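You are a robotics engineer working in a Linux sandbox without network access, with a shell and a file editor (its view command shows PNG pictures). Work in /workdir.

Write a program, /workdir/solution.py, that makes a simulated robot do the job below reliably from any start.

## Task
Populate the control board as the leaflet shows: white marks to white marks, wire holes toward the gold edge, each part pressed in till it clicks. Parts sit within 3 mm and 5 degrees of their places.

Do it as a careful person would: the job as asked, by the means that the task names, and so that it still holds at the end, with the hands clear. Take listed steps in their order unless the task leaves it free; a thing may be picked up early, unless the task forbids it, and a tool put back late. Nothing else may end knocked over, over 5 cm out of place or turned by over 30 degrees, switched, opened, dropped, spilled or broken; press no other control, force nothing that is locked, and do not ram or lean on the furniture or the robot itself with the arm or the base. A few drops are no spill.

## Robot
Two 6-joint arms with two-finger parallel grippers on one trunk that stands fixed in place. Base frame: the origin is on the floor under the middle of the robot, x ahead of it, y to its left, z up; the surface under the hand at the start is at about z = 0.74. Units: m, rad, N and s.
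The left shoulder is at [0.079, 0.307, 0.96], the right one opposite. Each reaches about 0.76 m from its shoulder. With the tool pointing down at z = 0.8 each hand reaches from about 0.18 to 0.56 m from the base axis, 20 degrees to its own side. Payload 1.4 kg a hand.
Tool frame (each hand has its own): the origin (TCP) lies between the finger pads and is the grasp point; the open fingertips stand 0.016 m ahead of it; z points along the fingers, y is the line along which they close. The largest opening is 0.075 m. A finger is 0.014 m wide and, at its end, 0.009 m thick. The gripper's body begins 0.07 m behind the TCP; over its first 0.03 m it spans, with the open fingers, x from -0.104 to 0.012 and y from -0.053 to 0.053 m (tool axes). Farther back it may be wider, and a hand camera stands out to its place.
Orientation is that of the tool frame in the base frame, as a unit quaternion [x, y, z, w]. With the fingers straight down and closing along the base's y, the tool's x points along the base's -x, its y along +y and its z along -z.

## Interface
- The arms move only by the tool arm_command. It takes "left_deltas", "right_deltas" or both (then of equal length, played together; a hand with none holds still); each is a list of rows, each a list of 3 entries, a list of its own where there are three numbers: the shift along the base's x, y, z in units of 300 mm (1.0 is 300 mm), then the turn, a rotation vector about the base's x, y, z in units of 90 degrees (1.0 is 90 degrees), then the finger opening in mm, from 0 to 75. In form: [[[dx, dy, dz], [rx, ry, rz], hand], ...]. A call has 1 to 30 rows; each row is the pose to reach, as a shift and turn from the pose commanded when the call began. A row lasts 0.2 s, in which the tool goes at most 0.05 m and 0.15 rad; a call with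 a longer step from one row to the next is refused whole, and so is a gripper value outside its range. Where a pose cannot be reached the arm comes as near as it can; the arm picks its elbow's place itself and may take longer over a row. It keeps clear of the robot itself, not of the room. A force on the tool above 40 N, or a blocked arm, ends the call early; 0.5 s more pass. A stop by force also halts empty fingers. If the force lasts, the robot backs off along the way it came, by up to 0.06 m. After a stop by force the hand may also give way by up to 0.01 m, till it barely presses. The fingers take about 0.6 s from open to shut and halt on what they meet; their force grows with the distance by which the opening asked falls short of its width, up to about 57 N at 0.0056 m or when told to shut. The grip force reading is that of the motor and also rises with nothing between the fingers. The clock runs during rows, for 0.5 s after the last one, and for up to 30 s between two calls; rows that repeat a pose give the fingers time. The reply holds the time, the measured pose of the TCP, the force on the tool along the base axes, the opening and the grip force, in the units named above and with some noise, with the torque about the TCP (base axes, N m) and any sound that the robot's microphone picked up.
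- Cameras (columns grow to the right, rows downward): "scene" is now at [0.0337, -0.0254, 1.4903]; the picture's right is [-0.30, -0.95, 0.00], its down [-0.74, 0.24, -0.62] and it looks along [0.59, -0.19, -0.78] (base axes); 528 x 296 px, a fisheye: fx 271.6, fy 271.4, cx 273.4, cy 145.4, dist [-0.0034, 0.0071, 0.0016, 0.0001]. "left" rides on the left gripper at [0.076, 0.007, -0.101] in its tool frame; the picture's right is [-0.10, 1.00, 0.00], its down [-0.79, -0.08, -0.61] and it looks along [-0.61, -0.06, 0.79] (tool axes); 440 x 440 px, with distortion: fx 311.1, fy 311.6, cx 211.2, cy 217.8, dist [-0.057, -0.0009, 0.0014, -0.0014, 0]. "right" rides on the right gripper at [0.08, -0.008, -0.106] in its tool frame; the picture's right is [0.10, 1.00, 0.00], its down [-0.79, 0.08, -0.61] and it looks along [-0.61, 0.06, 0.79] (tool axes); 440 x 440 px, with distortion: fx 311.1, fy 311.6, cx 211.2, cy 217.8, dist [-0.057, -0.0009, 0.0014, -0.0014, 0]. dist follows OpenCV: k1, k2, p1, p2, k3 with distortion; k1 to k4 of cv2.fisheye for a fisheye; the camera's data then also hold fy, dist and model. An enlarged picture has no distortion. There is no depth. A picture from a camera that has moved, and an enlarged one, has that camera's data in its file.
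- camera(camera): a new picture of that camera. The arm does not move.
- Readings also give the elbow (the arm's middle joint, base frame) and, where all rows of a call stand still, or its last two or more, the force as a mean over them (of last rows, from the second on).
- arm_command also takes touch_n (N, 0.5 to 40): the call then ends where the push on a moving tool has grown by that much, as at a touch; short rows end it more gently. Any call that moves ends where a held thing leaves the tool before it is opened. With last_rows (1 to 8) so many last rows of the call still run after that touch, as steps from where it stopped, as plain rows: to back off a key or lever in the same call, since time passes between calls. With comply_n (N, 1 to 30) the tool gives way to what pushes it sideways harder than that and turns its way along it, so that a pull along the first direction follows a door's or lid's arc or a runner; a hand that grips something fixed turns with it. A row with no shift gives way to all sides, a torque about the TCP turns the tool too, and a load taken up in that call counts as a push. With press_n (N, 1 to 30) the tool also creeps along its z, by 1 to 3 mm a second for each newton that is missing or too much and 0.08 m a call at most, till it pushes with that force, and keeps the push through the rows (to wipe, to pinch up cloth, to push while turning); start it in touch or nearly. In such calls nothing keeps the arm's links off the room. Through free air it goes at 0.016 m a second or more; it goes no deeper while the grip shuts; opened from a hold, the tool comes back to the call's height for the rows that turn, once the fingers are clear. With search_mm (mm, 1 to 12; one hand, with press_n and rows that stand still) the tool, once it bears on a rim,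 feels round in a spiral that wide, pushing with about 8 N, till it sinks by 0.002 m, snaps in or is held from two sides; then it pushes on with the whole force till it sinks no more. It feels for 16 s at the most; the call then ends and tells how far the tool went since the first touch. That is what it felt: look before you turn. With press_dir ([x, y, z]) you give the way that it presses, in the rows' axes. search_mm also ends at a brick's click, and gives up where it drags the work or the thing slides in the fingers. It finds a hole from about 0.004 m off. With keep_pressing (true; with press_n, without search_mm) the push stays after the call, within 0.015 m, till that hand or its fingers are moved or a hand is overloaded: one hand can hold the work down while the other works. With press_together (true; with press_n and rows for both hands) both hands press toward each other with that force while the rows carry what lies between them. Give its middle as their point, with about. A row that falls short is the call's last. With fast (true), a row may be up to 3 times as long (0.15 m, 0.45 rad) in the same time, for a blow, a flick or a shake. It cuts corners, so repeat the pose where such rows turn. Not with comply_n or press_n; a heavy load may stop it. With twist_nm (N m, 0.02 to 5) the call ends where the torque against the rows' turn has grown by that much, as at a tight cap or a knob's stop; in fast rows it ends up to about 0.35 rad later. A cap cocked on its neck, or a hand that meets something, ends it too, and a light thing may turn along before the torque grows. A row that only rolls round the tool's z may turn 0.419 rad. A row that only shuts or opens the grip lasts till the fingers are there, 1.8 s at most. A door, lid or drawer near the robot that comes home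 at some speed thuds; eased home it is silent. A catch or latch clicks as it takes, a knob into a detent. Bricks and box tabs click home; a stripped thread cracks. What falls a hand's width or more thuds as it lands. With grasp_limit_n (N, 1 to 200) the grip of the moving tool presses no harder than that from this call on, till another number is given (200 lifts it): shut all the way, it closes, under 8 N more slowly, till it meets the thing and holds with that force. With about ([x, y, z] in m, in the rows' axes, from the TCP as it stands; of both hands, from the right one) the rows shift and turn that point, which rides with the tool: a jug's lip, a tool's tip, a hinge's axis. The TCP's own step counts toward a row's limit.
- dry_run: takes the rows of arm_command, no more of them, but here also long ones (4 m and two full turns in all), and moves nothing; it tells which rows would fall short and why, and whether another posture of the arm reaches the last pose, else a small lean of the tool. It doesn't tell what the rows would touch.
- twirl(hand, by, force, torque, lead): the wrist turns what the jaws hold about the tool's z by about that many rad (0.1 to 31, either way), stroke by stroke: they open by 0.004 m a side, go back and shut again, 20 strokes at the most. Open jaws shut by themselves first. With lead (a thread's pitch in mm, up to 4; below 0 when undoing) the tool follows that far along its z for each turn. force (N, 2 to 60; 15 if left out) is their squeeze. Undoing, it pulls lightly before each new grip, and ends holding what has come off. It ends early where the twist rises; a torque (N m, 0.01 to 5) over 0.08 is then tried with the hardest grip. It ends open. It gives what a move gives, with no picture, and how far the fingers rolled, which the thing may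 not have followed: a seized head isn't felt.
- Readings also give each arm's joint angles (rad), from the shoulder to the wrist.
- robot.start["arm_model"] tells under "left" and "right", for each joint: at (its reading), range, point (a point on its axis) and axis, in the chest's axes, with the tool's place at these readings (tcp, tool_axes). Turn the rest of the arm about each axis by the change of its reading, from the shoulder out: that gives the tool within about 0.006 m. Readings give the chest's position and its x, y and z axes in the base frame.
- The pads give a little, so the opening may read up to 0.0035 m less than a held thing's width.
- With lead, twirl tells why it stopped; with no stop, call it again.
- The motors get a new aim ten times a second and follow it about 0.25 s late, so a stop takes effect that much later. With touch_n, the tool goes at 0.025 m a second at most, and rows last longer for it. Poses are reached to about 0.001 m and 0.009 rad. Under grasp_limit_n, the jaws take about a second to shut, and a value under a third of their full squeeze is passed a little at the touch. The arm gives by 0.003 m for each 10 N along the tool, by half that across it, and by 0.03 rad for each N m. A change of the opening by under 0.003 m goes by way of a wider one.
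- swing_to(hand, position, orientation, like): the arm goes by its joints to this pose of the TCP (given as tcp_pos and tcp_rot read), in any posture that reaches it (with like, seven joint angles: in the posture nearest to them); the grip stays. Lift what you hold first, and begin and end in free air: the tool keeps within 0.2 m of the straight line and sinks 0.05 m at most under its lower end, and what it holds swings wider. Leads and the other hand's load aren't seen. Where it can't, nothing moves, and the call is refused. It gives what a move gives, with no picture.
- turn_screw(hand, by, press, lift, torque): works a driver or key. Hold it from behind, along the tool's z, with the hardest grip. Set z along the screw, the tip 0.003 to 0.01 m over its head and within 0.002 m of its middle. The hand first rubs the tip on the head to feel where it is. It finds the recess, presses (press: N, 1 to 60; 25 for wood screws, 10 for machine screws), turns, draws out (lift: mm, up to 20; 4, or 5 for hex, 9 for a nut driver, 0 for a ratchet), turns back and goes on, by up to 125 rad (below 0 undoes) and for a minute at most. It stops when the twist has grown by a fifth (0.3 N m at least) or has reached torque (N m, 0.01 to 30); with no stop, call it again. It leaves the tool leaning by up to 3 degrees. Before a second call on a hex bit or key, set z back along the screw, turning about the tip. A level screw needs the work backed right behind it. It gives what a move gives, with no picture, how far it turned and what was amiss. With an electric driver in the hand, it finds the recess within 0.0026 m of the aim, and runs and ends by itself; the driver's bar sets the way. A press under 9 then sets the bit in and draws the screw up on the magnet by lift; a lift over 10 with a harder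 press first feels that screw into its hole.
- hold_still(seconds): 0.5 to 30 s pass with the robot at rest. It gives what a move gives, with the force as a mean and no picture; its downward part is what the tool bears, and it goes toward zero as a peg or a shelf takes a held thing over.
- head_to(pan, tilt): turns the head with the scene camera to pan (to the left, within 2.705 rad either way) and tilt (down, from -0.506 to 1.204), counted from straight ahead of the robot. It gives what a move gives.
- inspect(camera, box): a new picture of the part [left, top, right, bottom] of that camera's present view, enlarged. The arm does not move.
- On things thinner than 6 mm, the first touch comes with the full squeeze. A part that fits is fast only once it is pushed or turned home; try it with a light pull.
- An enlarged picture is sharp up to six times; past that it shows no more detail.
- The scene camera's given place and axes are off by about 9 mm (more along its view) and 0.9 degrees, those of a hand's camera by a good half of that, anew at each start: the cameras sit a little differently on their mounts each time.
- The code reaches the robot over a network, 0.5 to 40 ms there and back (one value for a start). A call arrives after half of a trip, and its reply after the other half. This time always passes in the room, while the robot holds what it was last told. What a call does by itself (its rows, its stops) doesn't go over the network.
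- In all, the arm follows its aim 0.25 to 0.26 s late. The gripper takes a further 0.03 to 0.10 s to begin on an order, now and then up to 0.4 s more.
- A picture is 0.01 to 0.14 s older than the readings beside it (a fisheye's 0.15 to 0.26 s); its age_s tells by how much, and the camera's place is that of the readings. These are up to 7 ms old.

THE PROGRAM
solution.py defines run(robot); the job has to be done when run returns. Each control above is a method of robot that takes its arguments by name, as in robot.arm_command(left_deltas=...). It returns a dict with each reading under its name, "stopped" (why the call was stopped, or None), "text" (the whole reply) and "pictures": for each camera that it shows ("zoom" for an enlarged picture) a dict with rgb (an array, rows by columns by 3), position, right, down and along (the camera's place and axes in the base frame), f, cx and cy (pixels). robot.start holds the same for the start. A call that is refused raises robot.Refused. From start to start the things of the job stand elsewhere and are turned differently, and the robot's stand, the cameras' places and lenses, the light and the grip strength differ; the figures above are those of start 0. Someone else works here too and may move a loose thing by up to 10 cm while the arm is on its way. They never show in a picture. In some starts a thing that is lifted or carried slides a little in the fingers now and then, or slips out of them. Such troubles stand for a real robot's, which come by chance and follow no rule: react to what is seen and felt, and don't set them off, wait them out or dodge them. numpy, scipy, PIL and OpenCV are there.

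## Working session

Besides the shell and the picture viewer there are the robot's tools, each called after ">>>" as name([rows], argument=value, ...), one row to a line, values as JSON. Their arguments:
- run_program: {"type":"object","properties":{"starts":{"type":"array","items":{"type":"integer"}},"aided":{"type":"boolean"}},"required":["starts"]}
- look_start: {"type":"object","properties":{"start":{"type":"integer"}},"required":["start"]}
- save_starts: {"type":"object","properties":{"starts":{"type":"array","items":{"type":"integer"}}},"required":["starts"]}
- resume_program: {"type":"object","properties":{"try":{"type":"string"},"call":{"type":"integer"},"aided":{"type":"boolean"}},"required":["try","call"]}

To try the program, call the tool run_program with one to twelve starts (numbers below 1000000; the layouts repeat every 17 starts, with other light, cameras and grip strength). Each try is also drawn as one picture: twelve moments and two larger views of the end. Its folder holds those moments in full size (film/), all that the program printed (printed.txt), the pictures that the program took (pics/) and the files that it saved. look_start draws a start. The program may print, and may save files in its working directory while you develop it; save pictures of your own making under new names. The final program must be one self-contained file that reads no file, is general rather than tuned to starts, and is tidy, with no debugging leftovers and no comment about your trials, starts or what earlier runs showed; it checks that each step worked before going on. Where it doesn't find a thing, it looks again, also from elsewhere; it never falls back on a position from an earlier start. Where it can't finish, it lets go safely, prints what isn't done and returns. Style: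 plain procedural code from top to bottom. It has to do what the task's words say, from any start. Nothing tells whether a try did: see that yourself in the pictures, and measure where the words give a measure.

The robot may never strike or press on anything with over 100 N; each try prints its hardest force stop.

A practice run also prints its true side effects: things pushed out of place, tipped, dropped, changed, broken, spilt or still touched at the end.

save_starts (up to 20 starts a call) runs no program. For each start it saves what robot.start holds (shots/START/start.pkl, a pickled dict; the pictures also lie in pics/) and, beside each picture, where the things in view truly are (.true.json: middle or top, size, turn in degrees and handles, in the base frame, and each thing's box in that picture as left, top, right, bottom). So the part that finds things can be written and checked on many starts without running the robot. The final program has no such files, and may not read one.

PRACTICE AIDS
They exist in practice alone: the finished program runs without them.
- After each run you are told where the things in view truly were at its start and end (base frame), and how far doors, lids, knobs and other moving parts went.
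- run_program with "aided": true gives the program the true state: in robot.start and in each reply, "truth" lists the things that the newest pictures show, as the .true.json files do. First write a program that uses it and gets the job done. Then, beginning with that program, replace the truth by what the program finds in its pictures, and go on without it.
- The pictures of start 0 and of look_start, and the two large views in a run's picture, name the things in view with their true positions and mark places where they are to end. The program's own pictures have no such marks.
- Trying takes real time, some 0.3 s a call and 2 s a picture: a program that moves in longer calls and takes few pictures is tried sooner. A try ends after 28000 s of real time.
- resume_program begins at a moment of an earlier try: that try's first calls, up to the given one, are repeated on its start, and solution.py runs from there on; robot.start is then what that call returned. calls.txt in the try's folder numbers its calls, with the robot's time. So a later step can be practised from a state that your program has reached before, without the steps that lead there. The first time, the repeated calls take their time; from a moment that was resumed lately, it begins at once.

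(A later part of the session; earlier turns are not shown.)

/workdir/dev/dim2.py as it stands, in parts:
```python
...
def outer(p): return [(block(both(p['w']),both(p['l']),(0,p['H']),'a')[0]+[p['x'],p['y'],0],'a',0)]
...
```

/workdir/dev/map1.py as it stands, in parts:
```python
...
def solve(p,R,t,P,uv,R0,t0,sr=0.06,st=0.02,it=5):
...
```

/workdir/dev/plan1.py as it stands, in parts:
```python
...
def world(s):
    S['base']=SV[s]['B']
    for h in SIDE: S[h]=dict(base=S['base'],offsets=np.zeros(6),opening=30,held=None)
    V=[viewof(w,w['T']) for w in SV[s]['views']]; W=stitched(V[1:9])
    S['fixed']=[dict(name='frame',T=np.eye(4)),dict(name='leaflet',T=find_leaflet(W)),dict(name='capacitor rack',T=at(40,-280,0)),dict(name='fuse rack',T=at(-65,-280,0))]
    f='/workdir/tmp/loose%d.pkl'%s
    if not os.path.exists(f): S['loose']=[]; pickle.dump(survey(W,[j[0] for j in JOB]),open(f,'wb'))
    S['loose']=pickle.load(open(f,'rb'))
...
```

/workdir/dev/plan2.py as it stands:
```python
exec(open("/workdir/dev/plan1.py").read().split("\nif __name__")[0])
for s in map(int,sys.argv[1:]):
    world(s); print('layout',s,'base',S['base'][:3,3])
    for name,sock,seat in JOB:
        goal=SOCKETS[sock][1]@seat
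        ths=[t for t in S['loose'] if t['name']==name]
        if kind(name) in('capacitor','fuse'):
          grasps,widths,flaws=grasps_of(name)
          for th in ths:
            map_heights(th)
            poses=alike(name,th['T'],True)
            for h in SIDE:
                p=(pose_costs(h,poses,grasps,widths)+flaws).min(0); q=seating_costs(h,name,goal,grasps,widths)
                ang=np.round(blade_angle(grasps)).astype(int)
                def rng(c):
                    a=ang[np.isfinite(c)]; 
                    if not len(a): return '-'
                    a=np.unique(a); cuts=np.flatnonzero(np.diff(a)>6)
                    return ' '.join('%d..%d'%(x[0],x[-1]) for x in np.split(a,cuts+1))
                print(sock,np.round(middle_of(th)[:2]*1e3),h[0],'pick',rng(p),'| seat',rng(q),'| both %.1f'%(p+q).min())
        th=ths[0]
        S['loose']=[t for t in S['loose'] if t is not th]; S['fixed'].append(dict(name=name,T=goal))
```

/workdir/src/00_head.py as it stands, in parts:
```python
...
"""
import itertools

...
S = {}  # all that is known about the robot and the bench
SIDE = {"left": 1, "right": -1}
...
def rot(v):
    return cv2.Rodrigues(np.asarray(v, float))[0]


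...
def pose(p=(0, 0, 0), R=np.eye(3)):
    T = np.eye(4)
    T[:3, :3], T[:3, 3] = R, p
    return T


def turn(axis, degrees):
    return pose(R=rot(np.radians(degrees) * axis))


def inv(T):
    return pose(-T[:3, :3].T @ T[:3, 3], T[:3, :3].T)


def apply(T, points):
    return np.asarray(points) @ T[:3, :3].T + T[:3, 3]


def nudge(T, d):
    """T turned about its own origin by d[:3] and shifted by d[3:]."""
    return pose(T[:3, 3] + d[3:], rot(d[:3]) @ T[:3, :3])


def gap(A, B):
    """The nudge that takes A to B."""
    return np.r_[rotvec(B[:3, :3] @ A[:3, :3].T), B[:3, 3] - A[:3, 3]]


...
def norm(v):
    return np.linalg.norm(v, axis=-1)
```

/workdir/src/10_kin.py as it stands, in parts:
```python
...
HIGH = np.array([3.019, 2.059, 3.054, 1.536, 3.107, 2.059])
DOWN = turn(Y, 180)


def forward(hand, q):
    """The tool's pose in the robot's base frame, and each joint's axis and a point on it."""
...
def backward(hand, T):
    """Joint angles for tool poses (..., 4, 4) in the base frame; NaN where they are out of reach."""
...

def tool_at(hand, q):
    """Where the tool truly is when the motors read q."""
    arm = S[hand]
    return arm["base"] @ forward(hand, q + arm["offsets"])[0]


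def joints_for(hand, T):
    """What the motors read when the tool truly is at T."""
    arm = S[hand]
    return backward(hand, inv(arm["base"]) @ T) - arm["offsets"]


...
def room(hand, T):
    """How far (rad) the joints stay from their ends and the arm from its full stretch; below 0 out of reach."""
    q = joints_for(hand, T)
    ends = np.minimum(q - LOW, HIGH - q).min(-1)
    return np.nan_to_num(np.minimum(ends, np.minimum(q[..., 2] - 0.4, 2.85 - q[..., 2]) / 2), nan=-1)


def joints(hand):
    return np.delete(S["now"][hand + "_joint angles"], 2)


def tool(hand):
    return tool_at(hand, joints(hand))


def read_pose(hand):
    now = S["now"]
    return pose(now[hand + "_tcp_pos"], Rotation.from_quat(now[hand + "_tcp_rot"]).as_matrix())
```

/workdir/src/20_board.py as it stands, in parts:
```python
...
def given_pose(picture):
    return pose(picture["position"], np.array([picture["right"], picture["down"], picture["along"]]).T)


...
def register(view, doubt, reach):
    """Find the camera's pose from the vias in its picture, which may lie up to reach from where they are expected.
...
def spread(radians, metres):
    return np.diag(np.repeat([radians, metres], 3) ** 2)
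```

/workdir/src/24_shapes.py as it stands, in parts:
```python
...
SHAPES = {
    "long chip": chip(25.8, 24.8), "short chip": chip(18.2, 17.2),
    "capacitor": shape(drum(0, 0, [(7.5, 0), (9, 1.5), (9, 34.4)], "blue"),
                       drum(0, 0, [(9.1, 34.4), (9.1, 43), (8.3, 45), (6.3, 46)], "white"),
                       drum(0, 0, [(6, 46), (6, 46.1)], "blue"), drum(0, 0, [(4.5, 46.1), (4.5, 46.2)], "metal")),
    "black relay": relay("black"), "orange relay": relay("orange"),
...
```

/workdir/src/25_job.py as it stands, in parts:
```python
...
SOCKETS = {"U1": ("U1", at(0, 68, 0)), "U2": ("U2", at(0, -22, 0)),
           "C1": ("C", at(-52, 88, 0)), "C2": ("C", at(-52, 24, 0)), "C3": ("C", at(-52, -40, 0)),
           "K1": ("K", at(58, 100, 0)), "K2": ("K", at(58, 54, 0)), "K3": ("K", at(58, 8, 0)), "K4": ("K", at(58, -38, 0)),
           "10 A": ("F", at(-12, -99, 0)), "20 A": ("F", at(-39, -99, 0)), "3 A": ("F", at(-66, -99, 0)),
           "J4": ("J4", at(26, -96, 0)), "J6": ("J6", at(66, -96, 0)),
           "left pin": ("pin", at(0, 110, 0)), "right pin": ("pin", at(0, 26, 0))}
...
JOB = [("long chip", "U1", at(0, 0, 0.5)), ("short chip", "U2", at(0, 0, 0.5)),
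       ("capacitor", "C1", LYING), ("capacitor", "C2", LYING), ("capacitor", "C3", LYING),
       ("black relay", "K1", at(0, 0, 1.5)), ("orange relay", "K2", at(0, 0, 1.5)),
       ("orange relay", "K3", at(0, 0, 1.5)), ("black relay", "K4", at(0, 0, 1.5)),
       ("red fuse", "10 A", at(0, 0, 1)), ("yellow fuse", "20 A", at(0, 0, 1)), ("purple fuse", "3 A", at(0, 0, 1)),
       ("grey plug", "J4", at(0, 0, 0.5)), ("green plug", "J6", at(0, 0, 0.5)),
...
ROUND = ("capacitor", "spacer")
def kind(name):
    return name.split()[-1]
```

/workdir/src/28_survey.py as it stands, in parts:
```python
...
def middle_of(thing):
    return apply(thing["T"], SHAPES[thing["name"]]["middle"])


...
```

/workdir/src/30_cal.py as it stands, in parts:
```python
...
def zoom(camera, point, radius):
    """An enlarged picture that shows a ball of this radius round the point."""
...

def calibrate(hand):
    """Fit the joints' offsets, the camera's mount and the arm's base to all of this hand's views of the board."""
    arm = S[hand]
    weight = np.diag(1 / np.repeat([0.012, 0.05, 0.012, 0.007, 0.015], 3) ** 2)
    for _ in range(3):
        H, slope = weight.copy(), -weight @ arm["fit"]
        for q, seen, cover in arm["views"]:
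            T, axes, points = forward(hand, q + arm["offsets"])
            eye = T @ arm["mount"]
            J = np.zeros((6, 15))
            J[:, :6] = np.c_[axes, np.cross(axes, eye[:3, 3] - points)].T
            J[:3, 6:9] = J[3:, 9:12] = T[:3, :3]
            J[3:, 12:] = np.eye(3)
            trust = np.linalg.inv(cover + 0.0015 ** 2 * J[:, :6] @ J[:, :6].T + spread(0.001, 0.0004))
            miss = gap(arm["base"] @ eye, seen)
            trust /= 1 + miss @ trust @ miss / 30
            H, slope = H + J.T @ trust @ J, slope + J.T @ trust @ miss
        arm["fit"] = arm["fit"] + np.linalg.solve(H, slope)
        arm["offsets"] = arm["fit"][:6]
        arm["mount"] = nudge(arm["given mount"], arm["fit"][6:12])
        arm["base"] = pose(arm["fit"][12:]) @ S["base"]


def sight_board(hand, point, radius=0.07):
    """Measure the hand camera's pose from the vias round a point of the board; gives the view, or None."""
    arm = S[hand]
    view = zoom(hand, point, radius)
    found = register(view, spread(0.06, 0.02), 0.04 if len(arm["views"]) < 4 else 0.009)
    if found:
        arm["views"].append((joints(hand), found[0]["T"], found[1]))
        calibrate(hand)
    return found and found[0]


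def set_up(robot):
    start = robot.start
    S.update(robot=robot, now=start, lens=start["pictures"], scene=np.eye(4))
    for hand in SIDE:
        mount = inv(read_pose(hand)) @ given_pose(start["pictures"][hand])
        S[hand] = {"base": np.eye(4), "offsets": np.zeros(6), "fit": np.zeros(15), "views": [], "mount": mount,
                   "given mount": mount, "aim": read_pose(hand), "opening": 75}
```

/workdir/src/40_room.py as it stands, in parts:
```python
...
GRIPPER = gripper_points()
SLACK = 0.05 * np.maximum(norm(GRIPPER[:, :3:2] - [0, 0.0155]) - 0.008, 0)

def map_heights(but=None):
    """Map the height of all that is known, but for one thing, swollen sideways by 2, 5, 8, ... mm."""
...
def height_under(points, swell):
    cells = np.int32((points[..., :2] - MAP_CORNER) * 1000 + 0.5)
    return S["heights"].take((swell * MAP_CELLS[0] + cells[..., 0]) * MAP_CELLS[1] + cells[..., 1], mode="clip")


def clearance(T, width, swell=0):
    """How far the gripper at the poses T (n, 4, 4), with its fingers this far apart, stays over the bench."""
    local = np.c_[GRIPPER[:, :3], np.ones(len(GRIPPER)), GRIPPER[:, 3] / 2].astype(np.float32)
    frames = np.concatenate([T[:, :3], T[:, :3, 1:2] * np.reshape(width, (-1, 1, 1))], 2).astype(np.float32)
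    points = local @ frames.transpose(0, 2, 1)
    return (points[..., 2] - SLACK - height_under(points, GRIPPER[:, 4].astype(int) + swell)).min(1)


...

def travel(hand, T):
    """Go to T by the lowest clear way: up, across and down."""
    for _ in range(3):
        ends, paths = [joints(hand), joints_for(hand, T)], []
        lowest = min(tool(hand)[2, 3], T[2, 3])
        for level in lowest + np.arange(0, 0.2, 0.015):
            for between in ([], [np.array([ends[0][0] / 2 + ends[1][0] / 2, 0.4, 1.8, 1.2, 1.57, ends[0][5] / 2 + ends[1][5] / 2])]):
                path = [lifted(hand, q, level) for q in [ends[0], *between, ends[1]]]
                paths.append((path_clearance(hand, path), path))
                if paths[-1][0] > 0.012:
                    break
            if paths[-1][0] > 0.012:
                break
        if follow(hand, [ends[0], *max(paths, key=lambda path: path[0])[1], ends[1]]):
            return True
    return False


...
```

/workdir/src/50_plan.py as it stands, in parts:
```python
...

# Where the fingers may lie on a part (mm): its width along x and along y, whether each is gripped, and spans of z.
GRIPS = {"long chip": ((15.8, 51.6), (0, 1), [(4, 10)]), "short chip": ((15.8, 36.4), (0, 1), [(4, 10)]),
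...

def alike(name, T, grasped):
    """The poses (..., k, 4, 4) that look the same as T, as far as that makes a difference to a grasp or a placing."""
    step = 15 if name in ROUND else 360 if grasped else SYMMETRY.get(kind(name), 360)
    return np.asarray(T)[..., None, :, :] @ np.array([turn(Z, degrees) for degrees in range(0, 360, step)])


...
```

```bash
cd /workdir && python3 - <<'E'
import re
p='src/10_kin.py'; s=open(p).read()
s=s.replace('''def tool_at(hand, q):
    """Where the tool truly is when the motors read q."""
    arm = S[hand]
    return arm["base"] @ forward(hand, q + arm["offsets"])[0]


def joints_for(hand, T):
    """What the motors read when the tool truly is at T."""
    arm = S[hand]
    return backward(hand, inv(arm["base"]) @ T) - arm["offsets"]
''','''def sag(q):
    """How far the wrist's joints give under the gripper's weight."""
    return np.sin(q[..., 1:4].sum(-1, keepdims=True)) * [0, 0, 0, 0.017, 0, 0] + np.cos(q) * [0, 0, 0, 0, 0.008, 0]


def tool_at(hand, q):
    """Where the tool truly is when the motors read q."""
    arm = S[hand]
    return arm["base"] @ forward(hand, q + arm["offsets"] + sag(q))[0]


def joints_for(hand, T):
    """What the motors read when the tool truly is at T."""
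    arm = S[hand]
    q = backward(hand, inv(arm["base"]) @ T) - arm["offsets"]
    return q - sag(q - sag(q))
''')
open(p,'w').write(s)
p='src/30_cal.py'; s=open(p).read()
a=s.index('def calibrate(hand)')
s=s[:a]+'''def calibrate(hand):
    """Fit the joints' offsets, the camera's mount and the arm's base to all of this hand's views of the board."""
    arm = S[hand]
    weight = np.diag(1 / np.repeat([0.012, 0.05, 0.012, 0.009, 0.012, 0.015], 3) ** 2)
    for rest in (3, 2, 1, 0):
        arm["offsets"] = arm["fit"][:6]
        arm["mount"] = nudge(arm["given mount"], arm["fit"][6:12])
        arm["base"] = nudge(S["base"] @ pose(CHEST), arm["fit"][12:]) @ pose(-CHEST)
        H, slope = weight.copy(), -weight @ arm["fit"]
        for q, seen, cover in arm["views"] if rest else []:
            T, axes, points = forward(hand, q + arm["offsets"] + sag(q))
            eye = T @ arm["mount"]
            J = np.zeros((6, 18))
            J[:, :6] = np.c_[axes, np.cross(axes, eye[:3, 3] - points)].T
            J[:3, 6:9] = J[3:, 9:12] = T[:3, :3]
            J[:, 12:] = np.eye(6)
            J[3:, 12:15] = np.cross(np.eye(3), eye[:3, 3] - CHEST).T
            trust = np.linalg.inv(cover + 0.0012 ** 2 * J[:, :6] @ J[:, :6].T + spread(0.001, 0.0003))
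            miss = gap(arm["base"] @ eye, seen)
            trust /= 1 + miss @ trust @ miss / 30
            H, slope = H + J.T @ trust @ J, slope + J.T @ trust @ miss
        arm["fit"] = arm["fit"] + bool(rest) * np.linalg.solve(H, slope)


def sight_board(hand, point, radius):
    """Measure the hand camera's pose from the vias round a point of the board, and make the arm's model agree."""
    arm = S[hand]
    view = zoom(hand, point, radius)
    view["screens"] = finger_screens(hand)
    known = len(arm["views"]) > 7
    found = register(view, spread(0.01, 0.003) if known else spread(0.06, 0.02), 0.009 if known else 0.04)
    if found:
        arm["views"].append((joints(hand), found[0]["T"], found[1]))
        calibrate(hand)
        model, doubt = tool(hand) @ arm["mount"], spread(0.002, 0.001)
        best = nudge(model, doubt @ np.linalg.solve(doubt + found[1], gap(model, found[0]["T"])))
        arm["base"] = best @ inv(model) @ arm["base"]
    return bool(found)


def finger_screens(hand):
    half = S["now"][hand + "_finger_gap"] / 2
    return [(SHAPES[name], tool(hand) @ pose(s * half * Y), 0.0012) for name, s in (("finger +", 1), ("finger -", -1))]


def looking_at(hand, point, distance, R):
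    """The tool's pose, turned by R, from which the camera sees the point ahead of the fingers."""
    return pose(point) @ R @ pose(-S[hand]["mount"][:3, 3] - distance * np.array([-0.4, 0, 0.92]))


def learn_arm(hand):
    """Look at the board in postures that differ as much as they can; tells whether enough of these views served."""
    chance, point = np.random.default_rng(1), 0.02 * SIDE[hand] * Y
    poses = np.array([looking_at(hand, point, chance.uniform(0.2, 0.33), pose(R=rot(np.r_[chance.normal(0, 0.35, 2), 0]))
                                 @ turn(Z, chance.uniform(-180, 180)) @ DOWN) for _ in range(600)])
    rays = (poses @ S[hand]["mount"])[:, :3, 3] - point
    poses = poses[(room(hand, poses) > 0.2) & (clearance(poses, 0.075, 2) > 0.06) & (rays[:, 2] > 0.7 * norm(rays))]
    angles, done = joints_for(hand, poses) * [2, 2, 2, 1.5, 1.5, 0.6], []
    for count in (10, 4, 4):
        chosen = [] if done else [norm(angles - angles.mean(0)).argmin()]
        while len(chosen) < count:
            chosen.append(norm(angles[:, None] - angles[done + chosen]).min(1).argmax())
        while chosen:
            done.append(min(chosen, key=lambda i: norm(joints_for(hand, poses[i]) - joints(hand))))
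            chosen.remove(done[-1])
            if travel(hand, poses[done[-1]], 0.04):
                sight_board(hand, point, 0.085)
        if len(S[hand]["views"]) > 7:
            return True
    return False


def set_up(robot):
    start = robot.start
    S.update(robot=robot, now=start, lens=start["pictures"], scene=np.eye(4), loose=[],
             fixed=[{"name": "frame", "T": np.eye(4)}])
    for hand in SIDE:
        mount = inv(read_pose(hand)) @ given_pose(start["pictures"][hand])
        S[hand] = {"base": np.eye(4), "offsets": np.zeros(6), "fit": np.zeros(18), "views": [], "mount": mount,
                   "given mount": mount, "opening": 75, "held": None}
'''
open(p,'w').write(s)
p='src/10_kin.py'; s=open(p).read()
s=s.replace("DOWN = turn(Y, 180)\n","DOWN = turn(Y, 180)\nCHEST = 0.96 * Z\n")
open(p,'w').write(s)

p='src/40_room.py'; s=open(p).read()
s=s.replace("SLACK = 0.05 *","SLACK = 0.035 *")
s=s.replace('''def travel(hand, T):
    """Go to T by the lowest clear way: up, across and down."""''','''def travel(hand, T, margin=0.012):
    """Go to T by the lowest clear way: up, across and down."""''').replace("paths[-1][0] > 0.012","paths[-1][0] > margin")
open(p,'w').write(s)

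p='src/50_plan.py'; s=open(p).read()
a=s.index('# Where the fingers may lie'); b=s.index('def alike(')
s=s[:a]+'''# Where the fingers may lie on a part (mm): the axes along which they may close, and a box (x, y, lowest z, highest z).
GRIPS = {"long chip": [((0, 1), 15.8, 51.6, 4, 10)], "short chip": [((0, 1), 15.8, 36.4, 4, 10)],
         "capacitor": [((0,), 18, 18, low, 46) for low in (0, 5, 10, 16)], "relay": [((0, 1), 21, 28, 5.5, 29.5)],
         "fuse": [((0, 1), 6, 19, 11, 20), ((2,), 6, 19, 0, 20)], "grey plug": [((0, 1), 15, 22.3, 7, 22)],
         "green plug": [((0, 1), 15, 32.5, 7, 22)], "spacer": [((0,), 12, 12, 4, 21.8)],
         "display": [((0,), 28, 62, 1.6, 10.6), ((1,), 28, 62, 2.5, 10.6)]}
PAD = np.array([(x, 0, z) for x in np.linspace(-7.5, 6.5, 15) for z in np.linspace(0.5, 15.5, 16)])
REGRASP = 3


@functools.cache
def grasps_of(name):
    """All grasps of a part, with their widths and how much worse each is than a deep one."""
    found = []
    for axes, x, y, low, high in GRIPS.get(name) or GRIPS[kind(name)]:
        size = np.array([x, y, high - low])
        for axis, quarter in itertools.product(axes, range(4)):
            closing = np.eye(3)[axis]
            down = rot(closing * quarter * np.pi / 2) @ (-X if axis == 2 else -Z)
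            extent = abs(down @ size)
            top = Z * (low + high) / 2 - down * extent / 2
            tilts = np.arange(-55, 56, 2.5 if name == "capacitor" and quarter % 2 else 5)
            for sign, tilt, share in itertools.product((1, -1), tilts, (1, 0.75, 0.6)):
                depth, z = share * min(extent - 0.6, 16), rot(closing * np.radians(tilt)) @ down
                if name in ROUND and quarter % 2 and depth < extent / 2 + 2:
                    continue
                R = np.c_[np.cross(sign * closing, z), sign * closing, z]
                pad = PAD @ R.T
                sunk = pad @ down - (pad @ down).max() + depth
                shift = top + down * sunk[sunk > 0].mean() - pad[sunk > 0].mean(0)
                found.append((pose(shift / 1000, R), size[axis] / 1000,
                              1.5 * (1 - share) + 0.4 * (size[axis] > 35) + (axis == 2) + 0.02 * low * (name == "capacitor")))
    return [np.array(column) for column in zip(*found)]


'''+s[b:]
open(p,'w').write(s)
p='src/00_head.py'; s=open(p).read()
s=s.replace("import itertools","import functools\nimport itertools")
open(p,'w').write(s)
E
sed -i 's/        if kind(name) in(.capacitor.,.fuse.):/        if kind(name) in KINDS:/; 1a KINDS=os.environ.get("K","capacitor fuse").split()' dev/plan2.py
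(K=capacitor OMP_NUM_THREADS=1 timeout 500 python3 dev/plan2.py 0 6 8 2>&1 | grep -v " l pick" | cut -c1-170) > tmp/o1.txt &
K=fuse OMP_NUM_THREADS=1 timeout 500 python3 dev/plan2.py 0 6 8 2>&1 | cut -c1-170; wait; cat tmp/o1.txt
```

```text
layout 0 base [-0.39   0.03  -0.756]
10 A [ -35. -225.] l pick - | seat 15..115 | both inf
10 A [ -35. -225.] r pick -180..-180 180..180 | seat -35..115 | both inf
20 A [-111.   23.] l pick - | seat -35..-20 10..115 | both inf
20 A [-111.   23.] r pick 100..100 | seat -35..115 | both 2.1
3 A [-113. -223.] l pick -180..-180 | seat -35..-5 5..115 | both inf
3 A [-113. -223.] r pick -180..-180 -100..-90 180..180 | seat -35..115 | both inf
layout 6 base [-0.34  -0.12  -0.756]
10 A [-117. -187.] l pick -180..-180 -105..-100 | seat -25..115 | both inf
10 A [-117. -187.] r pick -180..-180 -115..-105 | seat -20..115 | both inf
20 A [-135. -114.] l pick - | seat -25..115 | both inf
20 A [-135. -114.] r pick - | seat -20..115 | both inf
3 A [ -93. -322.] l pick - | seat -30..115 | both inf
3 A [ -93. -322.] r pick - | seat -15..115 | both inf
layout 8 base [-0.49  -0.12  -0.756]
10 A [  96. -232.] l pick - | seat -30..-15 5..115 | both inf
10 A [  96. -232.] r pick 180..180 | seat 15..115 | both inf
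20 A [ 138. -359.] l pick - | seat -5..115 | both inf
20 A [ 138. -359.] r pick -180..-180 115..135 | seat 5..115 | both 1.7
3 A [139. -63.] l pick -180..-180 | seat -10..115 | both inf
3 A [139. -63.] r pick - | seat 0..115 | both inf
layout 0 base [-0.39   0.03  -0.756]
C1 [  40. -231.] r pick -45..60 | seat -80..-42 | both inf
C1 [  40. -331.] r pick -55..58 | seat -80..-42 | both inf
C1 [  40. -280.] r pick -50..58 | seat -80..-42 | both inf
C2 [  40. -331.] r pick -55..58 | seat -80..-38 | both 2.2
C2 [  40. -280.] r pick -50..60 | seat -80..-38 | both inf
C3 [  40. -280.] r pick -50..60 | seat -80..-40 | both inf
layout 6 base [-0.34  -0.12  -0.756]
C1 [  40. -230.] r pick -50..60 | seat -73..-42 | both inf
C1 [  40. -280.] r pick -50..60 | seat -73..-42 | both inf
C1 [  40. -330.] r pick -55..60 | seat -73..-42 | both 3.5
C2 [  40. -280.] r pick -50..60 | seat -80..-38 | both inf
C2 [  40. -330.] r pick -55..60 | seat -80..-38 | both 2.2
C3 [  40. -330.] r pick -55..60 | seat -80..-35 | both 2.2
layout 8 base [-0.49  -0.12  -0.756]
C1 [  40. -230.] r pick -45..60 | seat -48..-42 | both inf
C1 [  41. -330.] r pick -45..60 | seat -48..-42 | both inf
C1 [  40. -280.] r pick -45..60 | seat -48..-42 | both inf
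C2 [  41. -330.] r pick -45..60 | seat -63..-38 | both inf
C2 [  40. -280.] r pick -50..60 | seat -63..-38 | both inf
C3 [  40. -280.] r pick -50..60 | seat -75..-35 | both 2.3
```

```bash
cd /workdir && cat > dev/plan4.py <<'E'
exec(open('/workdir/dev/plan1.py').read().split("\nif __name__")[0])
def why(h,T,w):
    local=GRIPPER[:,:3]+np.outer(GRIPPER[:,3]/2*w,Y); P=apply(T,local); H=height_under(P,GRIPPER[:,4].astype(int)); c=P[:,2]-SLACK-H; i=c.argmin()
    return '%s room %.2f q %s clr %.1f at %s over %.0f'%(h[0],room(h,T),np.round(joints_for(h,T),2),c[i]*1e3,np.round(GRIPPER[i,:3]*1e3),H[i]*1e3)
def explain(th,sel):
    map_heights(th); G,W,F=grasps_of(th['name']); T=th['T']@G
    for i in np.flatnonzero((abs(T[:,2,1])<0.2)&(T[:,2,2]<-0.5)&sel(G,W,F,T)):
        h=max(SIDE,key=lambda h:room(h,T[i]))
        print('w%.0f tilt %.0f xdir %.0f'%(W[i]*1e3,tilt(T[i]),np.degrees(np.arctan2(T[i,1,0],T[i,0,0]))),why(h,T[i],W[i]))
if __name__=='__main__':
    s=int(sys.argv[1]); world(s)
    for name,sock,seat in JOB[:9]:
        th=[t for t in S['loose'] if t['name']==name][0]; S['loose']=[t for t in S['loose'] if t is not th]; S['fixed'].append(dict(name=name,T=SOCKETS[sock][1]@seat))
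    for n in sys.argv[2:]:
        th=[t for t in S['loose'] if t['name']==n+' fuse'][0]; print(n,middle_of(th))
        explain(th,lambda G,W,F,T:((F%1)<0.1)&(np.round(np.degrees(np.arctan2(T[:,2,0],-T[:,2,2])))%15==0)&(abs(T[:,2,0])<0.6))
E
OMP_NUM_THREADS=1 python3 dev/plan4.py 6 yellow purple
```

```text
yellow [-0.1353 -0.1139 -0.013 ]
w19 tilt -30 xdir -170 l room 0.34 q [1.25 0.51 2.17 0.37 2.09 1.4 ] clr -65.5 at [  90.   10. -103.] over 106
w19 tilt -15 xdir -170 r room 0.38 q [1.12 0.54 2.09 0.36 1.78 0.93] clr -41.2 at [  5.  46. -70.] over 106
w19 tilt 0 xdir -170 r room 0.48 q [1.02 0.67 1.89 0.59 1.57 0.85] clr -7.9 at [  90.   10. -103.] over 106
w19 tilt 15 xdir -170 r room 0.60 q [0.94 0.84 1.65 0.85 1.39 0.75] clr -12.9 at [-36.  -2.   1.] over 3
w19 tilt 30 xdir -170 l room 0.59 q [0.78 0.9  1.68 0.89 1.15 0.89] clr -26.9 at [-77.  19. -33.] over 16
w19 tilt 30 xdir 10 l room 0.35 q [ 1.48  0.67  2.14  0.38  2.1  -1.47] clr -122.9 at [-40. -13.  -3.] over 106
w19 tilt 15 xdir 10 l room 0.34 q [ 1.37  0.57  2.17  0.4   1.83 -1.6 ] clr -113.2 at [-40. -13.  -3.] over 106
w19 tilt -0 xdir 10 l room 0.32 q [ 1.23  0.53  2.14  0.47  1.57 -1.74] clr -104.2 at [-40. -13.  -3.] over 106
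w19 tilt -15 xdir 10 l room 0.17 q [ 1.09  0.56  2.05  0.61  1.32 -1.89] clr -92.8 at [-40. -13.  -3.] over 106
w19 tilt -30 xdir 10 l room -0.00 q [ 0.96  0.66  1.91  0.81  1.1  -2.06] clr -62.1 at [-58. -16. -18.] over 106
w20 tilt -30 xdir 100 l room 0.19 q [ 1.06  0.38  2.47 -0.22  1.41 -0.29] clr -73.3 at [  3. -20. -40.] over 106
w20 tilt -15 xdir 100 l room 0.33 q [ 1.11  0.48  2.2   0.21  1.5  -0.28] clr -68.6 at [  3. -20. -40.] over 106
w20 tilt -0 xdir 100 l room 0.48 q [ 1.15  0.67  1.89  0.59  1.57 -0.25] clr -48.3 at [  3. -24. -60.] over 106
w20 tilt 15 xdir 100 l room 0.57 q [ 1.17  0.89  1.54  0.97  1.63 -0.22] clr -60.5 at [-77. -46. -70.] over 106
w20 tilt 30 xdir 100 l room 0.18 q [ 1.19  1.17  1.14  1.36  1.67 -0.18] clr -85.7 at [-77. -46. -70.] over 106
w20 tilt 30 xdir -80 r room 0.23 q [ 1.29  1.14  1.18  1.31  1.79 -0.4 ] clr -121.4 at [-49.  14. -10.] over 106
w20 tilt 15 xdir -80 r room 0.57 q [ 1.25  0.89  1.54  0.94  1.69 -0.48] clr -108.8 at [-49.  14. -10.] over 106
w20 tilt 0 xdir -80 r room 0.50 q [ 1.2   0.68  1.86  0.6   1.57 -0.55] clr -97.1 at [-49.  14. -10.] over 106
w20 tilt -15 xdir -80 r room 0.36 q [ 1.12  0.52  2.13  0.27  1.42 -0.61] clr -74.4 at [-58.  16. -18.] over 106
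w20 tilt -30 xdir -80 r room 0.24 q [ 1.03  0.43  2.36 -0.07  1.24 -0.64] clr -51.4 at [-68.  17. -26.] over 106
purple [-0.0932 -0.3219 -0.013 ]
w19 tilt -30 xdir 27 l room 0.05 q [ 1.13  1.37  0.51  1.24  1.04 -1.52] clr 0.6 at [ 7. 12. 16.] over -16
w19 tilt -15 xdir 27 l room -0.01 q [ 1.22  1.42  0.37  1.31  1.31 -1.44] clr -46.7 at [-86. -20. -40.] over 106
w19 tilt -0 xdir 27 l room -1.00 q [nan nan nan nan nan nan] clr -82.9 at [-68. -17. -26.] over 106
w19 tilt 15 xdir 27 l room -1.00 q [nan nan nan nan nan nan] clr -99.8 at [-68.  -5. -26.] over 106
w19 tilt 30 xdir 27 l room -1.00 q [nan nan nan nan nan nan] clr -118.4 at [-68.  -5. -26.] over 106
w19 tilt 30 xdir -153 r room 0.47 q [0.48 0.81 1.91 0.96 1.57 0.  ] clr -14.2 at [-36.  -7.   1.] over -4
w19 tilt 15 xdir -153 r room 0.34 q [0.48 0.57 2.18 0.66 1.57 0.  ] clr -8.2 at [-24. -12.   7.] over -4
w19 tilt 0 xdir -153 r room 0.20 q [0.48 0.35 2.45 0.34 1.57 0.  ] clr -7.8 at [  90.  -10. -103.] over 106
w19 tilt -15 xdir -153 r room 0.06 q [0.48 0.15 2.72 0.   1.57 0.01] clr -33.5 at [  90.  -10. -103.] over 106
w19 tilt -30 xdir -153 r room -0.07 q [ 0.49  0.04  2.98 -0.42  1.57  0.01] clr -65.5 at [  90.  -10. -103.] over 106
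w20 tilt -30 xdir -63 r room 0.15 q [ 0.25  0.29  2.55  0.43  1.06 -1.83] clr -3.6 at [  7. -12.   6.] over -4
w20 tilt -15 xdir -63 r room 0.12 q [ 0.47  0.22  2.6   0.32  1.31 -1.58] clr -16.3 at [-97.  46. -70.] over 106
w20 tilt -0 xdir -63 r room 0.13 q [ 0.69  0.27  2.59  0.28  1.57 -1.36] clr -40.1 at [-97.  46. -70.] over 106
w20 tilt 15 xdir -63 r room 0.17 q [ 0.88  0.39  2.51  0.34  1.81 -1.16] clr -86.4 at [-95.  22. -48.] over 106
w20 tilt 30 xdir -63 r room 0.23 q [ 1.02  0.58  2.39  0.47  2.02 -0.97] clr -113.9 at [-95.  22. -48.] over 106
w20 tilt 30 xdir 117 r room 0.23 q [-0.05  0.57  2.39  0.46  1.12  0.98] clr -13.8 at [-32.  12.   3.] over -4
w20 tilt 15 xdir 117 r room 0.17 q [0.09 0.39 2.52 0.34 1.33 1.17] clr -10.6 at [-12.  12.  13.] over -4
w20 tilt 0 xdir 117 r room 0.13 q [0.28 0.26 2.59 0.28 1.57 1.37] clr -11.4 at [-8. 12. 16.] over -4
w20 tilt -15 xdir 117 l room 0.21 q [1.22 1.21 0.82 0.85 1.6  0.12] clr -7.8 at [-8. 12. 16.] over -4
w20 tilt -30 xdir 117 l room 0.50 q [1.23 0.94 1.41 0.27 1.64 0.12] clr -65.5 at [  90.  -10. -103.] over 106
```

```bash
cd /workdir && cat dev/trunk.py dev/trunk2.py dev/exp6.py; cat runs/011_start6/printed.txt | head -70; cat runs/012_start23/printed.txt | head -30; ls runs/011_start6/film
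```

```text
exec(open('/workdir/dev/vis.py').read())
import re,collections
D=pickle.load(open('/workdir/runs/013_start6/dry.pkl','rb'))
print(collections.Counter(re.sub(r'[\d.]+','N',(re.findall(r'\(row.*',t)+[t])[0]) for _,t in D))
PTS={'tcp':(0,0,0),'cam':(84,0,-118),'root':(-95,0,-60),'motor':(-44,0,-140),'wrist':(-44,0,-166)}
free=[];hit=[]
for Ts,t in D:
    m=re.search(r'\(row (\d+): (.*?);',t)
    if m and 'body' in m.group(2):
        k=int(m.group(1))-4
        if k>=1: hit.append(Ts[k]); free+=list(Ts[:k])
    elif not m: free+=list(Ts)
print(len(hit),len(free))
free=np.array(free);hit=np.array(hit);pickle.dump((free,hit),open('/workdir/tmp/trunk.pkl','wb'))
def pts(T,n):
    if n in PTS: return apply(T,np.array(PTS[n])/1e3)
    P=forward('right',backward('right',T))[2]; return P[{'elbow':2,'j4':3,'j5':4}[n]]
ims=[]
for n in ['tcp','cam','root','wrist','j4','elbow']:
    im=np.full((420,600,3),255,np.uint8)
    f=lambda p:(int(200-p[1]*700),int(330-p[0]*700))
    for x in(0,0.1,0.2,0.3): cv2.line(im,f((x,0.3)),f((x,-0.6)),(200,200,200))
    for y in(0,-0.1,-0.2,-0.3,-0.4): cv2.line(im,f((-.1,y)),f((.5,y)),(200,200,200))
    for T in free: cv2.circle(im,f(pts(T,n)),1,(0,170,0),-1)
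    for T in hit: cv2.circle(im,f(pts(T,n)),2,(0,0,255) if T[2,3]<0.78 else (255,0,0) if T[2,3]<0.83 else (255,0,255),-1)
    cv2.putText(im,n,(5,20),0,0.7,(0,0,0),2); ims.append(im)
cv2.imwrite('/workdir/tmp/a.png',np.vstack([np.hstack(ims[:3]),np.hstack(ims[3:])]))
exec(open('/workdir/dev/vis.py').read())
from scipy.optimize import minimize
free,hit=pickle.load(open('/workdir/tmp/trunk.pkl','rb'))
last=hit.copy(); last[:,0,3]+=0.012
free=np.concatenate([free[::6],last])
def dist(T,p):
    box=p[:3]; B=p[3:].reshape(-1,4); B=np.vstack([B,B*[1,-1,1,1]])
    P=np.einsum('nij,kj->nki',T[:,:3,:3],B[:,:3])+T[:,None,:3,3]
    d=np.stack([P[...,0]-box[0],abs(P[...,1])-box[1],P[...,2]-box[2]],-1)
    return norm(np.maximum(d,0))+np.minimum(d.max(-1),0)-B[:,3]
def loss(p,s):
    a=dist(free,p).min(1); b=dist(hit,p).min(1)
    return np.logaddexp(0,-a/s).sum()+np.logaddexp(0,b/s).sum()+((p-p0)**2).sum()*300
for balls in ([[0,0,0,.025],[-.02,0.02,-.05,.03],[-.044,0,-.1,.06],[-.044,0,-.17,.05],[.08,0,-.11,.03],[-0.09,0.02,-0.07,0.03]],[[0,0,0,.025],[-.044,0,-.1,.07],[-.044,0,-.18,.05],[.08,0,-.11,.03]]):
    p0=np.r_[0.17,0.41,0.88,np.ravel(balls)];p=p0.copy()
    for s in(0.008,0.003,0.0015): p=minimize(loss,p,args=(s,),method='BFGS',options=dict(maxiter=120)).x
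    a=dist(free,p).min(1); b=dist(hit,p); print(p[:3],'\n',p[3:].reshape(-1,4),'\nfree<0',(a<0).sum(),a.min(),'hit>0',(b.min(1)>0).sum(),np.sort(b.min(1))[-8:],np.bincount(b.argmin(1)%len(balls)))
def run(robot):
    set_up(robot)
    for h in SIDE: park(h)
    h = "right"
    play(h, rows_to(h, pose([0.34, -0.25, 0.9]) @ ori(0)))
    A = S[h]["aim"]; q0 = backward(h, A)
    rng = np.random.default_rng(0); out = []; shown = 0
    while len(out) < 400:
        y, z = rng.uniform(-0.5, 0.15), rng.choice([0.76, 0.8, 0.86])
        R = ori(rng.uniform(-170, 170), rng.uniform(-55, 40))
        Ts = np.array([pose([x, y, z]) @ R for x in np.arange(0.40, 0.1, -0.012)])
        q = backward(h, Ts); ok = np.nan_to_num(np.minimum(q - LOW, HIGH - q).min(-1), nan=-1) > 0.05
        if not ok.any(): continue
        a = ok.argmax(); n = np.argmin(np.r_[ok[a:], False]); Ts = Ts[a:a + n]
        if len(Ts) < 5 or Ts[-1][0, 3] > 0.27: continue
        lead = [forward(h, q0 + (q[a] - q0) * t)[0] for t in (0.25, 0.5, 0.75)]
        rows = [[list(d[3:] / 0.3), list(d[:3] / (np.pi / 2)), 30] for d in (gap(A, T) for T in lead + list(Ts))]
        try: r = call("dry_run", right_deltas=rows)
        except robot.Refused as e: print("refused", e); continue
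        out.append((Ts, r["text"]))
        if "body" in r["text"] and shown < 2 or len(out) == 1: shown += 1; print({k: v for k, v in r.items()})
    pickle.dump(out, open("dry.pkl", "wb"))
right [ 0.37  0.36  0.15 -1.27  1.9  -2.6   0.1  -0.29 -0.18] [-4.66  1.61 14.93  1.24 11.78  2.15]
cam 0 0 15.5 up in tool [-0.01 -0.   -1.  ] [ 0.2 -0.1 -0.6] [ 0.    0.05 -0.01] stopped in row 8 (right hand): the force on the tool changed by as much as was asked; the commanded pose now lies on the row's line, as far along as the tool got
cam 0 10 16.1 up in tool [-0.18 -0.01 -0.98] [-0.1  0.4  0. ] [ 0.   -0.01  0.02] stopped in row 10 (right hand): the force on the tool changed by as much as was asked; the commanded pose now lies on the row's line, as far along as the tool got
cam 0 20 16.6 up in tool [-0.34  0.   -0.94] [ 1.8 -0.3 -0.3] [ 0.    0.04 -0.02] stopped in row 7 (right hand): the force on the tool changed by as much as was asked; the commanded pose now lies on the row's line, as far along as the tool got
cam 0 30 15.6 up in tool [-0.5  -0.   -0.86] [ 0.3 -0.2  1.1] [-0.01  0.05  0.  ] stopped in row 7 (right hand): the force on the tool changed by as much as was asked; the commanded pose now lies on the row's line, as far along as the tool got
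cam 0 40 15.1 up in tool [-0.64 -0.   -0.77] [ 0.9 -1.   0.5] [-0.02  0.04  0.  ] stopped in row 7 (right hand): the force on the tool changed by as much as was asked; the commanded pose now lies on the row's line, as far along as the tool got
cam 0 45 15.3 up in tool [-0.71 -0.   -0.7 ] [ 1.2  0.7 -0.9] [ 0.01  0.04 -0.03] stopped in row 5 (right hand): the force on the tool changed by as much as was asked; the commanded pose now lies on the row's line, as far along as the tool got
cam 0 50 15.3 up in tool [-0.77  0.   -0.64] [1.6 0.2 0.2] [ 0.    0.03 -0.02] stopped in row 10 (right hand): the force on the tool changed by as much as was asked; the commanded pose now lies on the row's line, as far along as the tool got
cam 0 55 13.7 up in tool [-0.82  0.   -0.58] [-1.   0.   0.3] [-0.04 -0.03 -0.01] stopped in row 13 (right hand): the force on the tool changed by as much as was asked; the commanded pose now lies on the row's line, as far along as the tool got
cam 0 60 24.3 up in tool [-0.86  0.   -0.51] [-0.3 -0.2  0.9] [ 0.    0.08 -0.03] stopped in row 13 (right hand): the force on the tool changed by as much as was asked; the commanded pose now lies on the row's line, as far along as the tool got
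cam 20 0 15.8 up in tool [-0.02  0.   -1.  ] [-0.4  0.2  0. ] [-0.03  0.01  0.06] stopped in row 7 (right hand): the force on the tool changed by as much as was asked; the commanded pose now lies on the row's line, as far along as the tool got
cam 20 10 15.6 up in tool [-0.18 -0.01 -0.98] [-0.2  0.1  0.8] [ 0.01  0.01 -0.02] stopped in row 8 (right hand): the force on the tool changed by as much as was asked; the commanded pose now lies on the row's line, as far along as the tool got
cam 20 20 16.3 up in tool [-0.34 -0.   -0.94] [-0.9  0.2  0.5] [-0.03 -0.01  0.  ] stopped in row 8 (right hand): the force on the tool changed by as much as was asked; the commanded pose now lies on the row's line, as far along as the tool got
cam 20 30 16.5 up in tool [-0.51 -0.01 -0.86] [ 0.9 -1.   1.7] [-0.04  0.01  0.  ] stopped in row 7 (right hand): the force on the tool changed by as much as was asked; the commanded pose now lies on the row's line, as far along as the tool got
cam 20 40 15.8 up in tool [-0.64 -0.   -0.76] [0.4 0.6 0.7] [-0.01  0.05 -0.01] stopped in row 7 (right hand): the force on the tool changed by as much as was asked; the commanded pose now lies on the row's line, as far along as the tool got
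cam 20 45 15.1 up in tool [-0.71  0.   -0.71] [ 0.1 -0.2 -0.5] [-0.02 -0.01  0.01] stopped in row 7 (right hand): the force on the tool changed by as much as was asked; the commanded pose now lies on the row's line, as far along as the tool got
cam 20 50 15.2 up in tool [-0.76 -0.   -0.64] [ 0.   0.2 -0.9] [ 0.01 -0.06 -0.02] stopped in row 11 (right hand): the force on the tool changed by as much as was asked; the commanded pose now lies on the row's line, as far along as the tool got
cam 20 55 14.4 up in tool [-0.82  0.   -0.57] [-1.3 -0.1  0.2] [ 0.01  0.02 -0.04] stopped in row 13 (right hand): the force on the tool changed by as much as was asked; the commanded pose now lies on the row's line, as far along as the tool got
cam 20 60 23.6 up in tool [-0.86  0.01 -0.52] [-1.1  0.2  0.8] [-0.06  0.05 -0.04] stopped in row 13 (right hand): the force on the tool changed by as much as was asked; the commanded pose now lies on the row's line, as far along as the tool got
body 0 16.0 up in tool [-0.   -0.01 -1.  ] [-0.3  0.1 -0.3] [ 0.    0.01 -0.05] stopped in row 6 (right hand): the force on the tool changed by as much as was asked; the commanded pose now lies on the row's line, as far along as the tool got
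body 10 16.6 up in tool [ 0.17 -0.   -0.98] [1.9 0.  1.6] [ 0.01  0.06 -0.03] stopped in row 8 (right hand): the force on the tool changed by as much as was asked; the commanded pose now lies on the row's line, as far along as the tool got
body 20 17.5 up in tool [ 0.34  0.01 -0.94] [ 0.6 -0.3  0.4] [-0.03  0.01  0.01] stopped in row 7 (right hand): the force on the tool changed by as much as was asked; the commanded pose now lies on the row's line, as far along as the tool got
body 30 19.3 up in tool [ 0.49 -0.01 -0.87] [0.8 0.6 1.7] [0.08 0.03 0.01] stopped in row 5 (right hand): the force on the tool changed by as much as was asked; the commanded pose now lies on the row's line, as far along as the tool got
body 35 22.1 up in tool [ 0.58  0.01 -0.81] [1.2 0.5 0.5] [0.04 0.02 0.03] stopped in row 5 (right hand): the force on the tool changed by as much as was asked; the commanded pose now lies on the row's line, as far along as the tool got
body 40 24.0 up in tool [ 0.64  0.01 -0.77] [-1.2  0.2  0.4] [-0.01  0.03  0.  ] stopped in row 7 (right hand): the force on the tool changed by as much as was asked; the commanded pose now lies on the row's line, as far along as the tool got
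body 45 32.0 up in tool [ 0.7  -0.   -0.71] [0.7 0.3 0.1] [-0.04  0.02 -0.01] stopped in row 8 (right hand): the force on the tool changed by as much as was asked; the commanded pose now lies on the row's line, as far along as the tool got
body 50 41.7 up in tool [ 0.77  0.   -0.64] [-0.8 -0.5 -0.2] [ 0.    0.   -0.03] stopped in row 9 (right hand): the force on the tool changed by as much as was asked; the commanded pose now lies on the row's line, as far along as the tool got
side 0 15 17.0 up in tool [-0.   -0.27 -0.96] [ 0.7 -0.1  0.3] [-0.01  0.   -0.01] stopped in row 11 (right hand): the force on the tool changed by as much as was asked; the commanded pose now lies on the row's line, as far along as the tool got
side 0 30 18.6 up in tool [-0.   -0.5  -0.86] [-1.8  0.3  0.1] [-0.02  0.01  0.01] stopped in row 7 (right hand): the force on the tool changed by as much as was asked; the commanded pose now lies on the row's line, as far along as the tool got
side 0 45 17.3 up in tool [-0.   -0.71 -0.71] [0.3 0.3 0.3] [-0.04  0.02  0.01] stopped in row 10 (right hand): the force on the tool changed by as much as was asked; the commanded pose now lies on the row's line, as far along as the tool got
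side 0 55 16.4 up in tool [-0.   -0.81 -0.58] [-0.1  0.1 -0.1] [ 0.   -0.03  0.01] stopped in row 12 (right hand): the force on the tool changed by as much as was asked; the commanded pose now lies on the row's line, as far along as the tool got
side 20 15 19.8 up in tool [-0.01 -0.27 -0.96] [-1.5  1.6  2.2] [ 0.05 -0.01 -0.03] stopped in row 12 (right hand): the force on the tool changed by as much as was asked; the commanded pose now lies on the row's line, as far along as the tool got
side 20 30 23.4 up in tool [ 0.   -0.5  -0.87] [ 0.1  0.4 -0.9] [0.   0.04 0.03] stopped in row 5 (right hand): the force on the tool changed by as much as was asked; the commanded pose now lies on the row's line, as far along as the tool got
side 20 45 25.2 up in tool [-0.01 -0.71 -0.7 ] [2.2 0.3 1.1] [0.06 0.01 0.01] stopped in row 9 (right hand): the force on the tool changed by as much as was asked; the commanded pose now lies on the row's line, as far along as the tool got
side 20 55 25.4 up in tool [ 0.01 -0.82 -0.57] [1.1 0.4 0.1] [-0.03  0.02  0.01] stopped in row 10 (right hand): the force on the tool changed by as much as was asked; the commanded pose now lies on the row's line, as far along as the tool got
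right [ 0.38  0.43  0.08 -1.34  1.93 -2.44  0.49 -0.06 -0.17] [ -2.55   1.62   0.29 -11.06  13.15   2.64]
body 20 0 16.6 15.4 up in tool [ 0.  0. -1.] [-0.6  1.4  5.7] [ 0.    0.11 -0.02] lever [-18.82  -0.34  -1.9 ]
body 20 12 17.2 16.2 up in tool [ 0.2   0.   -0.98] [-2.4  1.2  6.2] [ 0.08  0.09 -0.02] lever [-12.75   9.82  -6.84]
body 20 18 17.3 17.2 up in tool [ 0.3  -0.   -0.95] [-1.1  1.7  5.7] [ 0.06  0.08 -0.02] lever [-13.39   8.75  -5.19]
body 20 22 17.4 17.8 up in tool [ 0.38  0.01 -0.93] [-2.   1.6  5.7] [ 0.05  0.11 -0.04] lever [-17.7    5.25  -7.68]
body 20 26 18.5 17.3 up in tool [ 0.42 -0.   -0.91] [-3.6  1.4  5.5] [0.06 0.06 0.  ] lever [-7.31  7.31 -6.64]
body 20 30 19.8 19.8 up in tool [ 0.49 -0.01 -0.87] [-2.6  1.4  6.6] [ 0.17  0.1  -0.05] lever [-13.96  18.97  -9.53]
body 20 34 21.1 20.7 up in tool [ 0.55  0.01 -0.83] [-2.6  0.7  5.8] [0.15 0.05 0.08] lever [-5.72 26.36 -5.75]
body 20 38 23.0 22.5 up in tool [ 0.6 -0.  -0.8] [-3.5  1.   5.6] [0.17 0.05 0.01] lever [-6.05 22.13 -7.73]
body 20 42 25.7 25.3 up in tool [ 0.65 -0.01 -0.76] [-2.2  1.2  5.5] [0.48 0.1  0.07] lever [-12.76  76.49 -21.79]
body 20 46 33.5 33.1 up in tool [ 0.71 -0.   -0.7 ] [-3.2  0.5  5.8] [0.64 0.15 0.02] lever [-19.49  85.57 -18.13]
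body 0 0 15.6 14.7 up in tool [ 0.01 -0.01 -1.  ] [-1.1  1.9  5. ] [0.01 0.06 0.07] lever [-5.6   4.26 -2.85]
body 0 12 16.7 16.1 up in tool [ 0.2   0.   -0.98] [-2.2  0.8  6. ] [ 0.04 -0.01  0.02] lever [ 1.83  6.85 -0.24]
body 0 18 18.1 16.4 up in tool [ 0.32  0.   -0.95] [-2.9  1.5  5.6] [0.07 0.   0.01] lever [ 0.36 10.02 -2.5 ]
body 0 22 18.0 16.7 up in tool [ 0.38  0.01 -0.93] [-3.   1.7  5.2] [ 0.05 -0.02  0.02] lever [ 3.54  8.22 -0.64]
body 0 26 18.1 17.0 up in tool [ 0.44  0.   -0.9 ] [-3.7  1.   4. ] [0.06 0.01 0.04] lever [ 0.   12.64 -3.16]
body 0 30 19.6 19.0 up in tool [ 0.5   0.01 -0.87] [-1.6  0.8  5.9] [ 0.12 -0.03  0.01] lever [ 4.87 19.05 -1.26]
body 0 34 20.9 20.8 up in tool [ 0.54 -0.   -0.84] [-2.8  0.5  4.9] [ 0.19 -0.09  0.  ] lever [13.74 29.    4.89]
body 0 38 36.3 22.8 up in tool [ 0.6   0.01 -0.8 ] [-5.3  1.   4.5] [ 0.11 -0.07  0.02] lever [ 6.79 12.18  5.29]
body 0 42 27.7 26.7 up in tool [ 0.67  0.01 -0.74] [-4.9  0.9  6.7] [ 0.46 -0.34  0.1 ] lever [33.97 51.24 17.96]
body 0 46 34.1 33.5 up in tool [ 0.72  0.   -0.7 ] [-3.7  0.8  6. ] [ 0.46 -0.29  0.07] lever [35.68 59.98 14.01]
cam 54 14.5 14.2 up in tool [-0.82 -0.   -0.58] [-4.8  0.7  5. ] [-0.04  0.   -0.02] lever [-0.29 -6.1   0.58]
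cam 57 15.0 14.3 up in tool [-0.82  0.   -0.57] [-2.5  0.5  8.6] [-0.06  1.42  0.02] lever [-151.65   -5.79  -43.75]
cam 60 25.5 27.4 up in tool [-0.86  0.01 -0.51] [-3.5  1.2  9. ] [-0.04  1.23 -0.04] lever [-117.41   -5.28  -44.96]
cam 65 40.4 40.3 up in tool [-0.9   0.   -0.43] [-3.5  1.9  9.5] [-0.02  1.75 -0.06] lever [-157.75   -3.77  -57.36]
cam 70 53.7 53.9 up in tool [-0.94 -0.   -0.34] [-3.9  1.6  9.1] [-0.03  1.5  -0.09] lever [-137.14   -6.2   -57.69]
time: 264.1
left_tcp_pos: [0.1194, 0.561, 0.9996]
left_tcp_rot: [-0.604, 0.797, 0.002, 0.0]
left_ft_force: [0.1, 0.4, 0.5]
00_0s.png
01_15s.png
02_41s.png
03_59s.png
04_77s.png
05_100s.png
06_120s.png
07_150s.png
08_179s.png
09_213s.png
10_266s.png
11_303s.png
```

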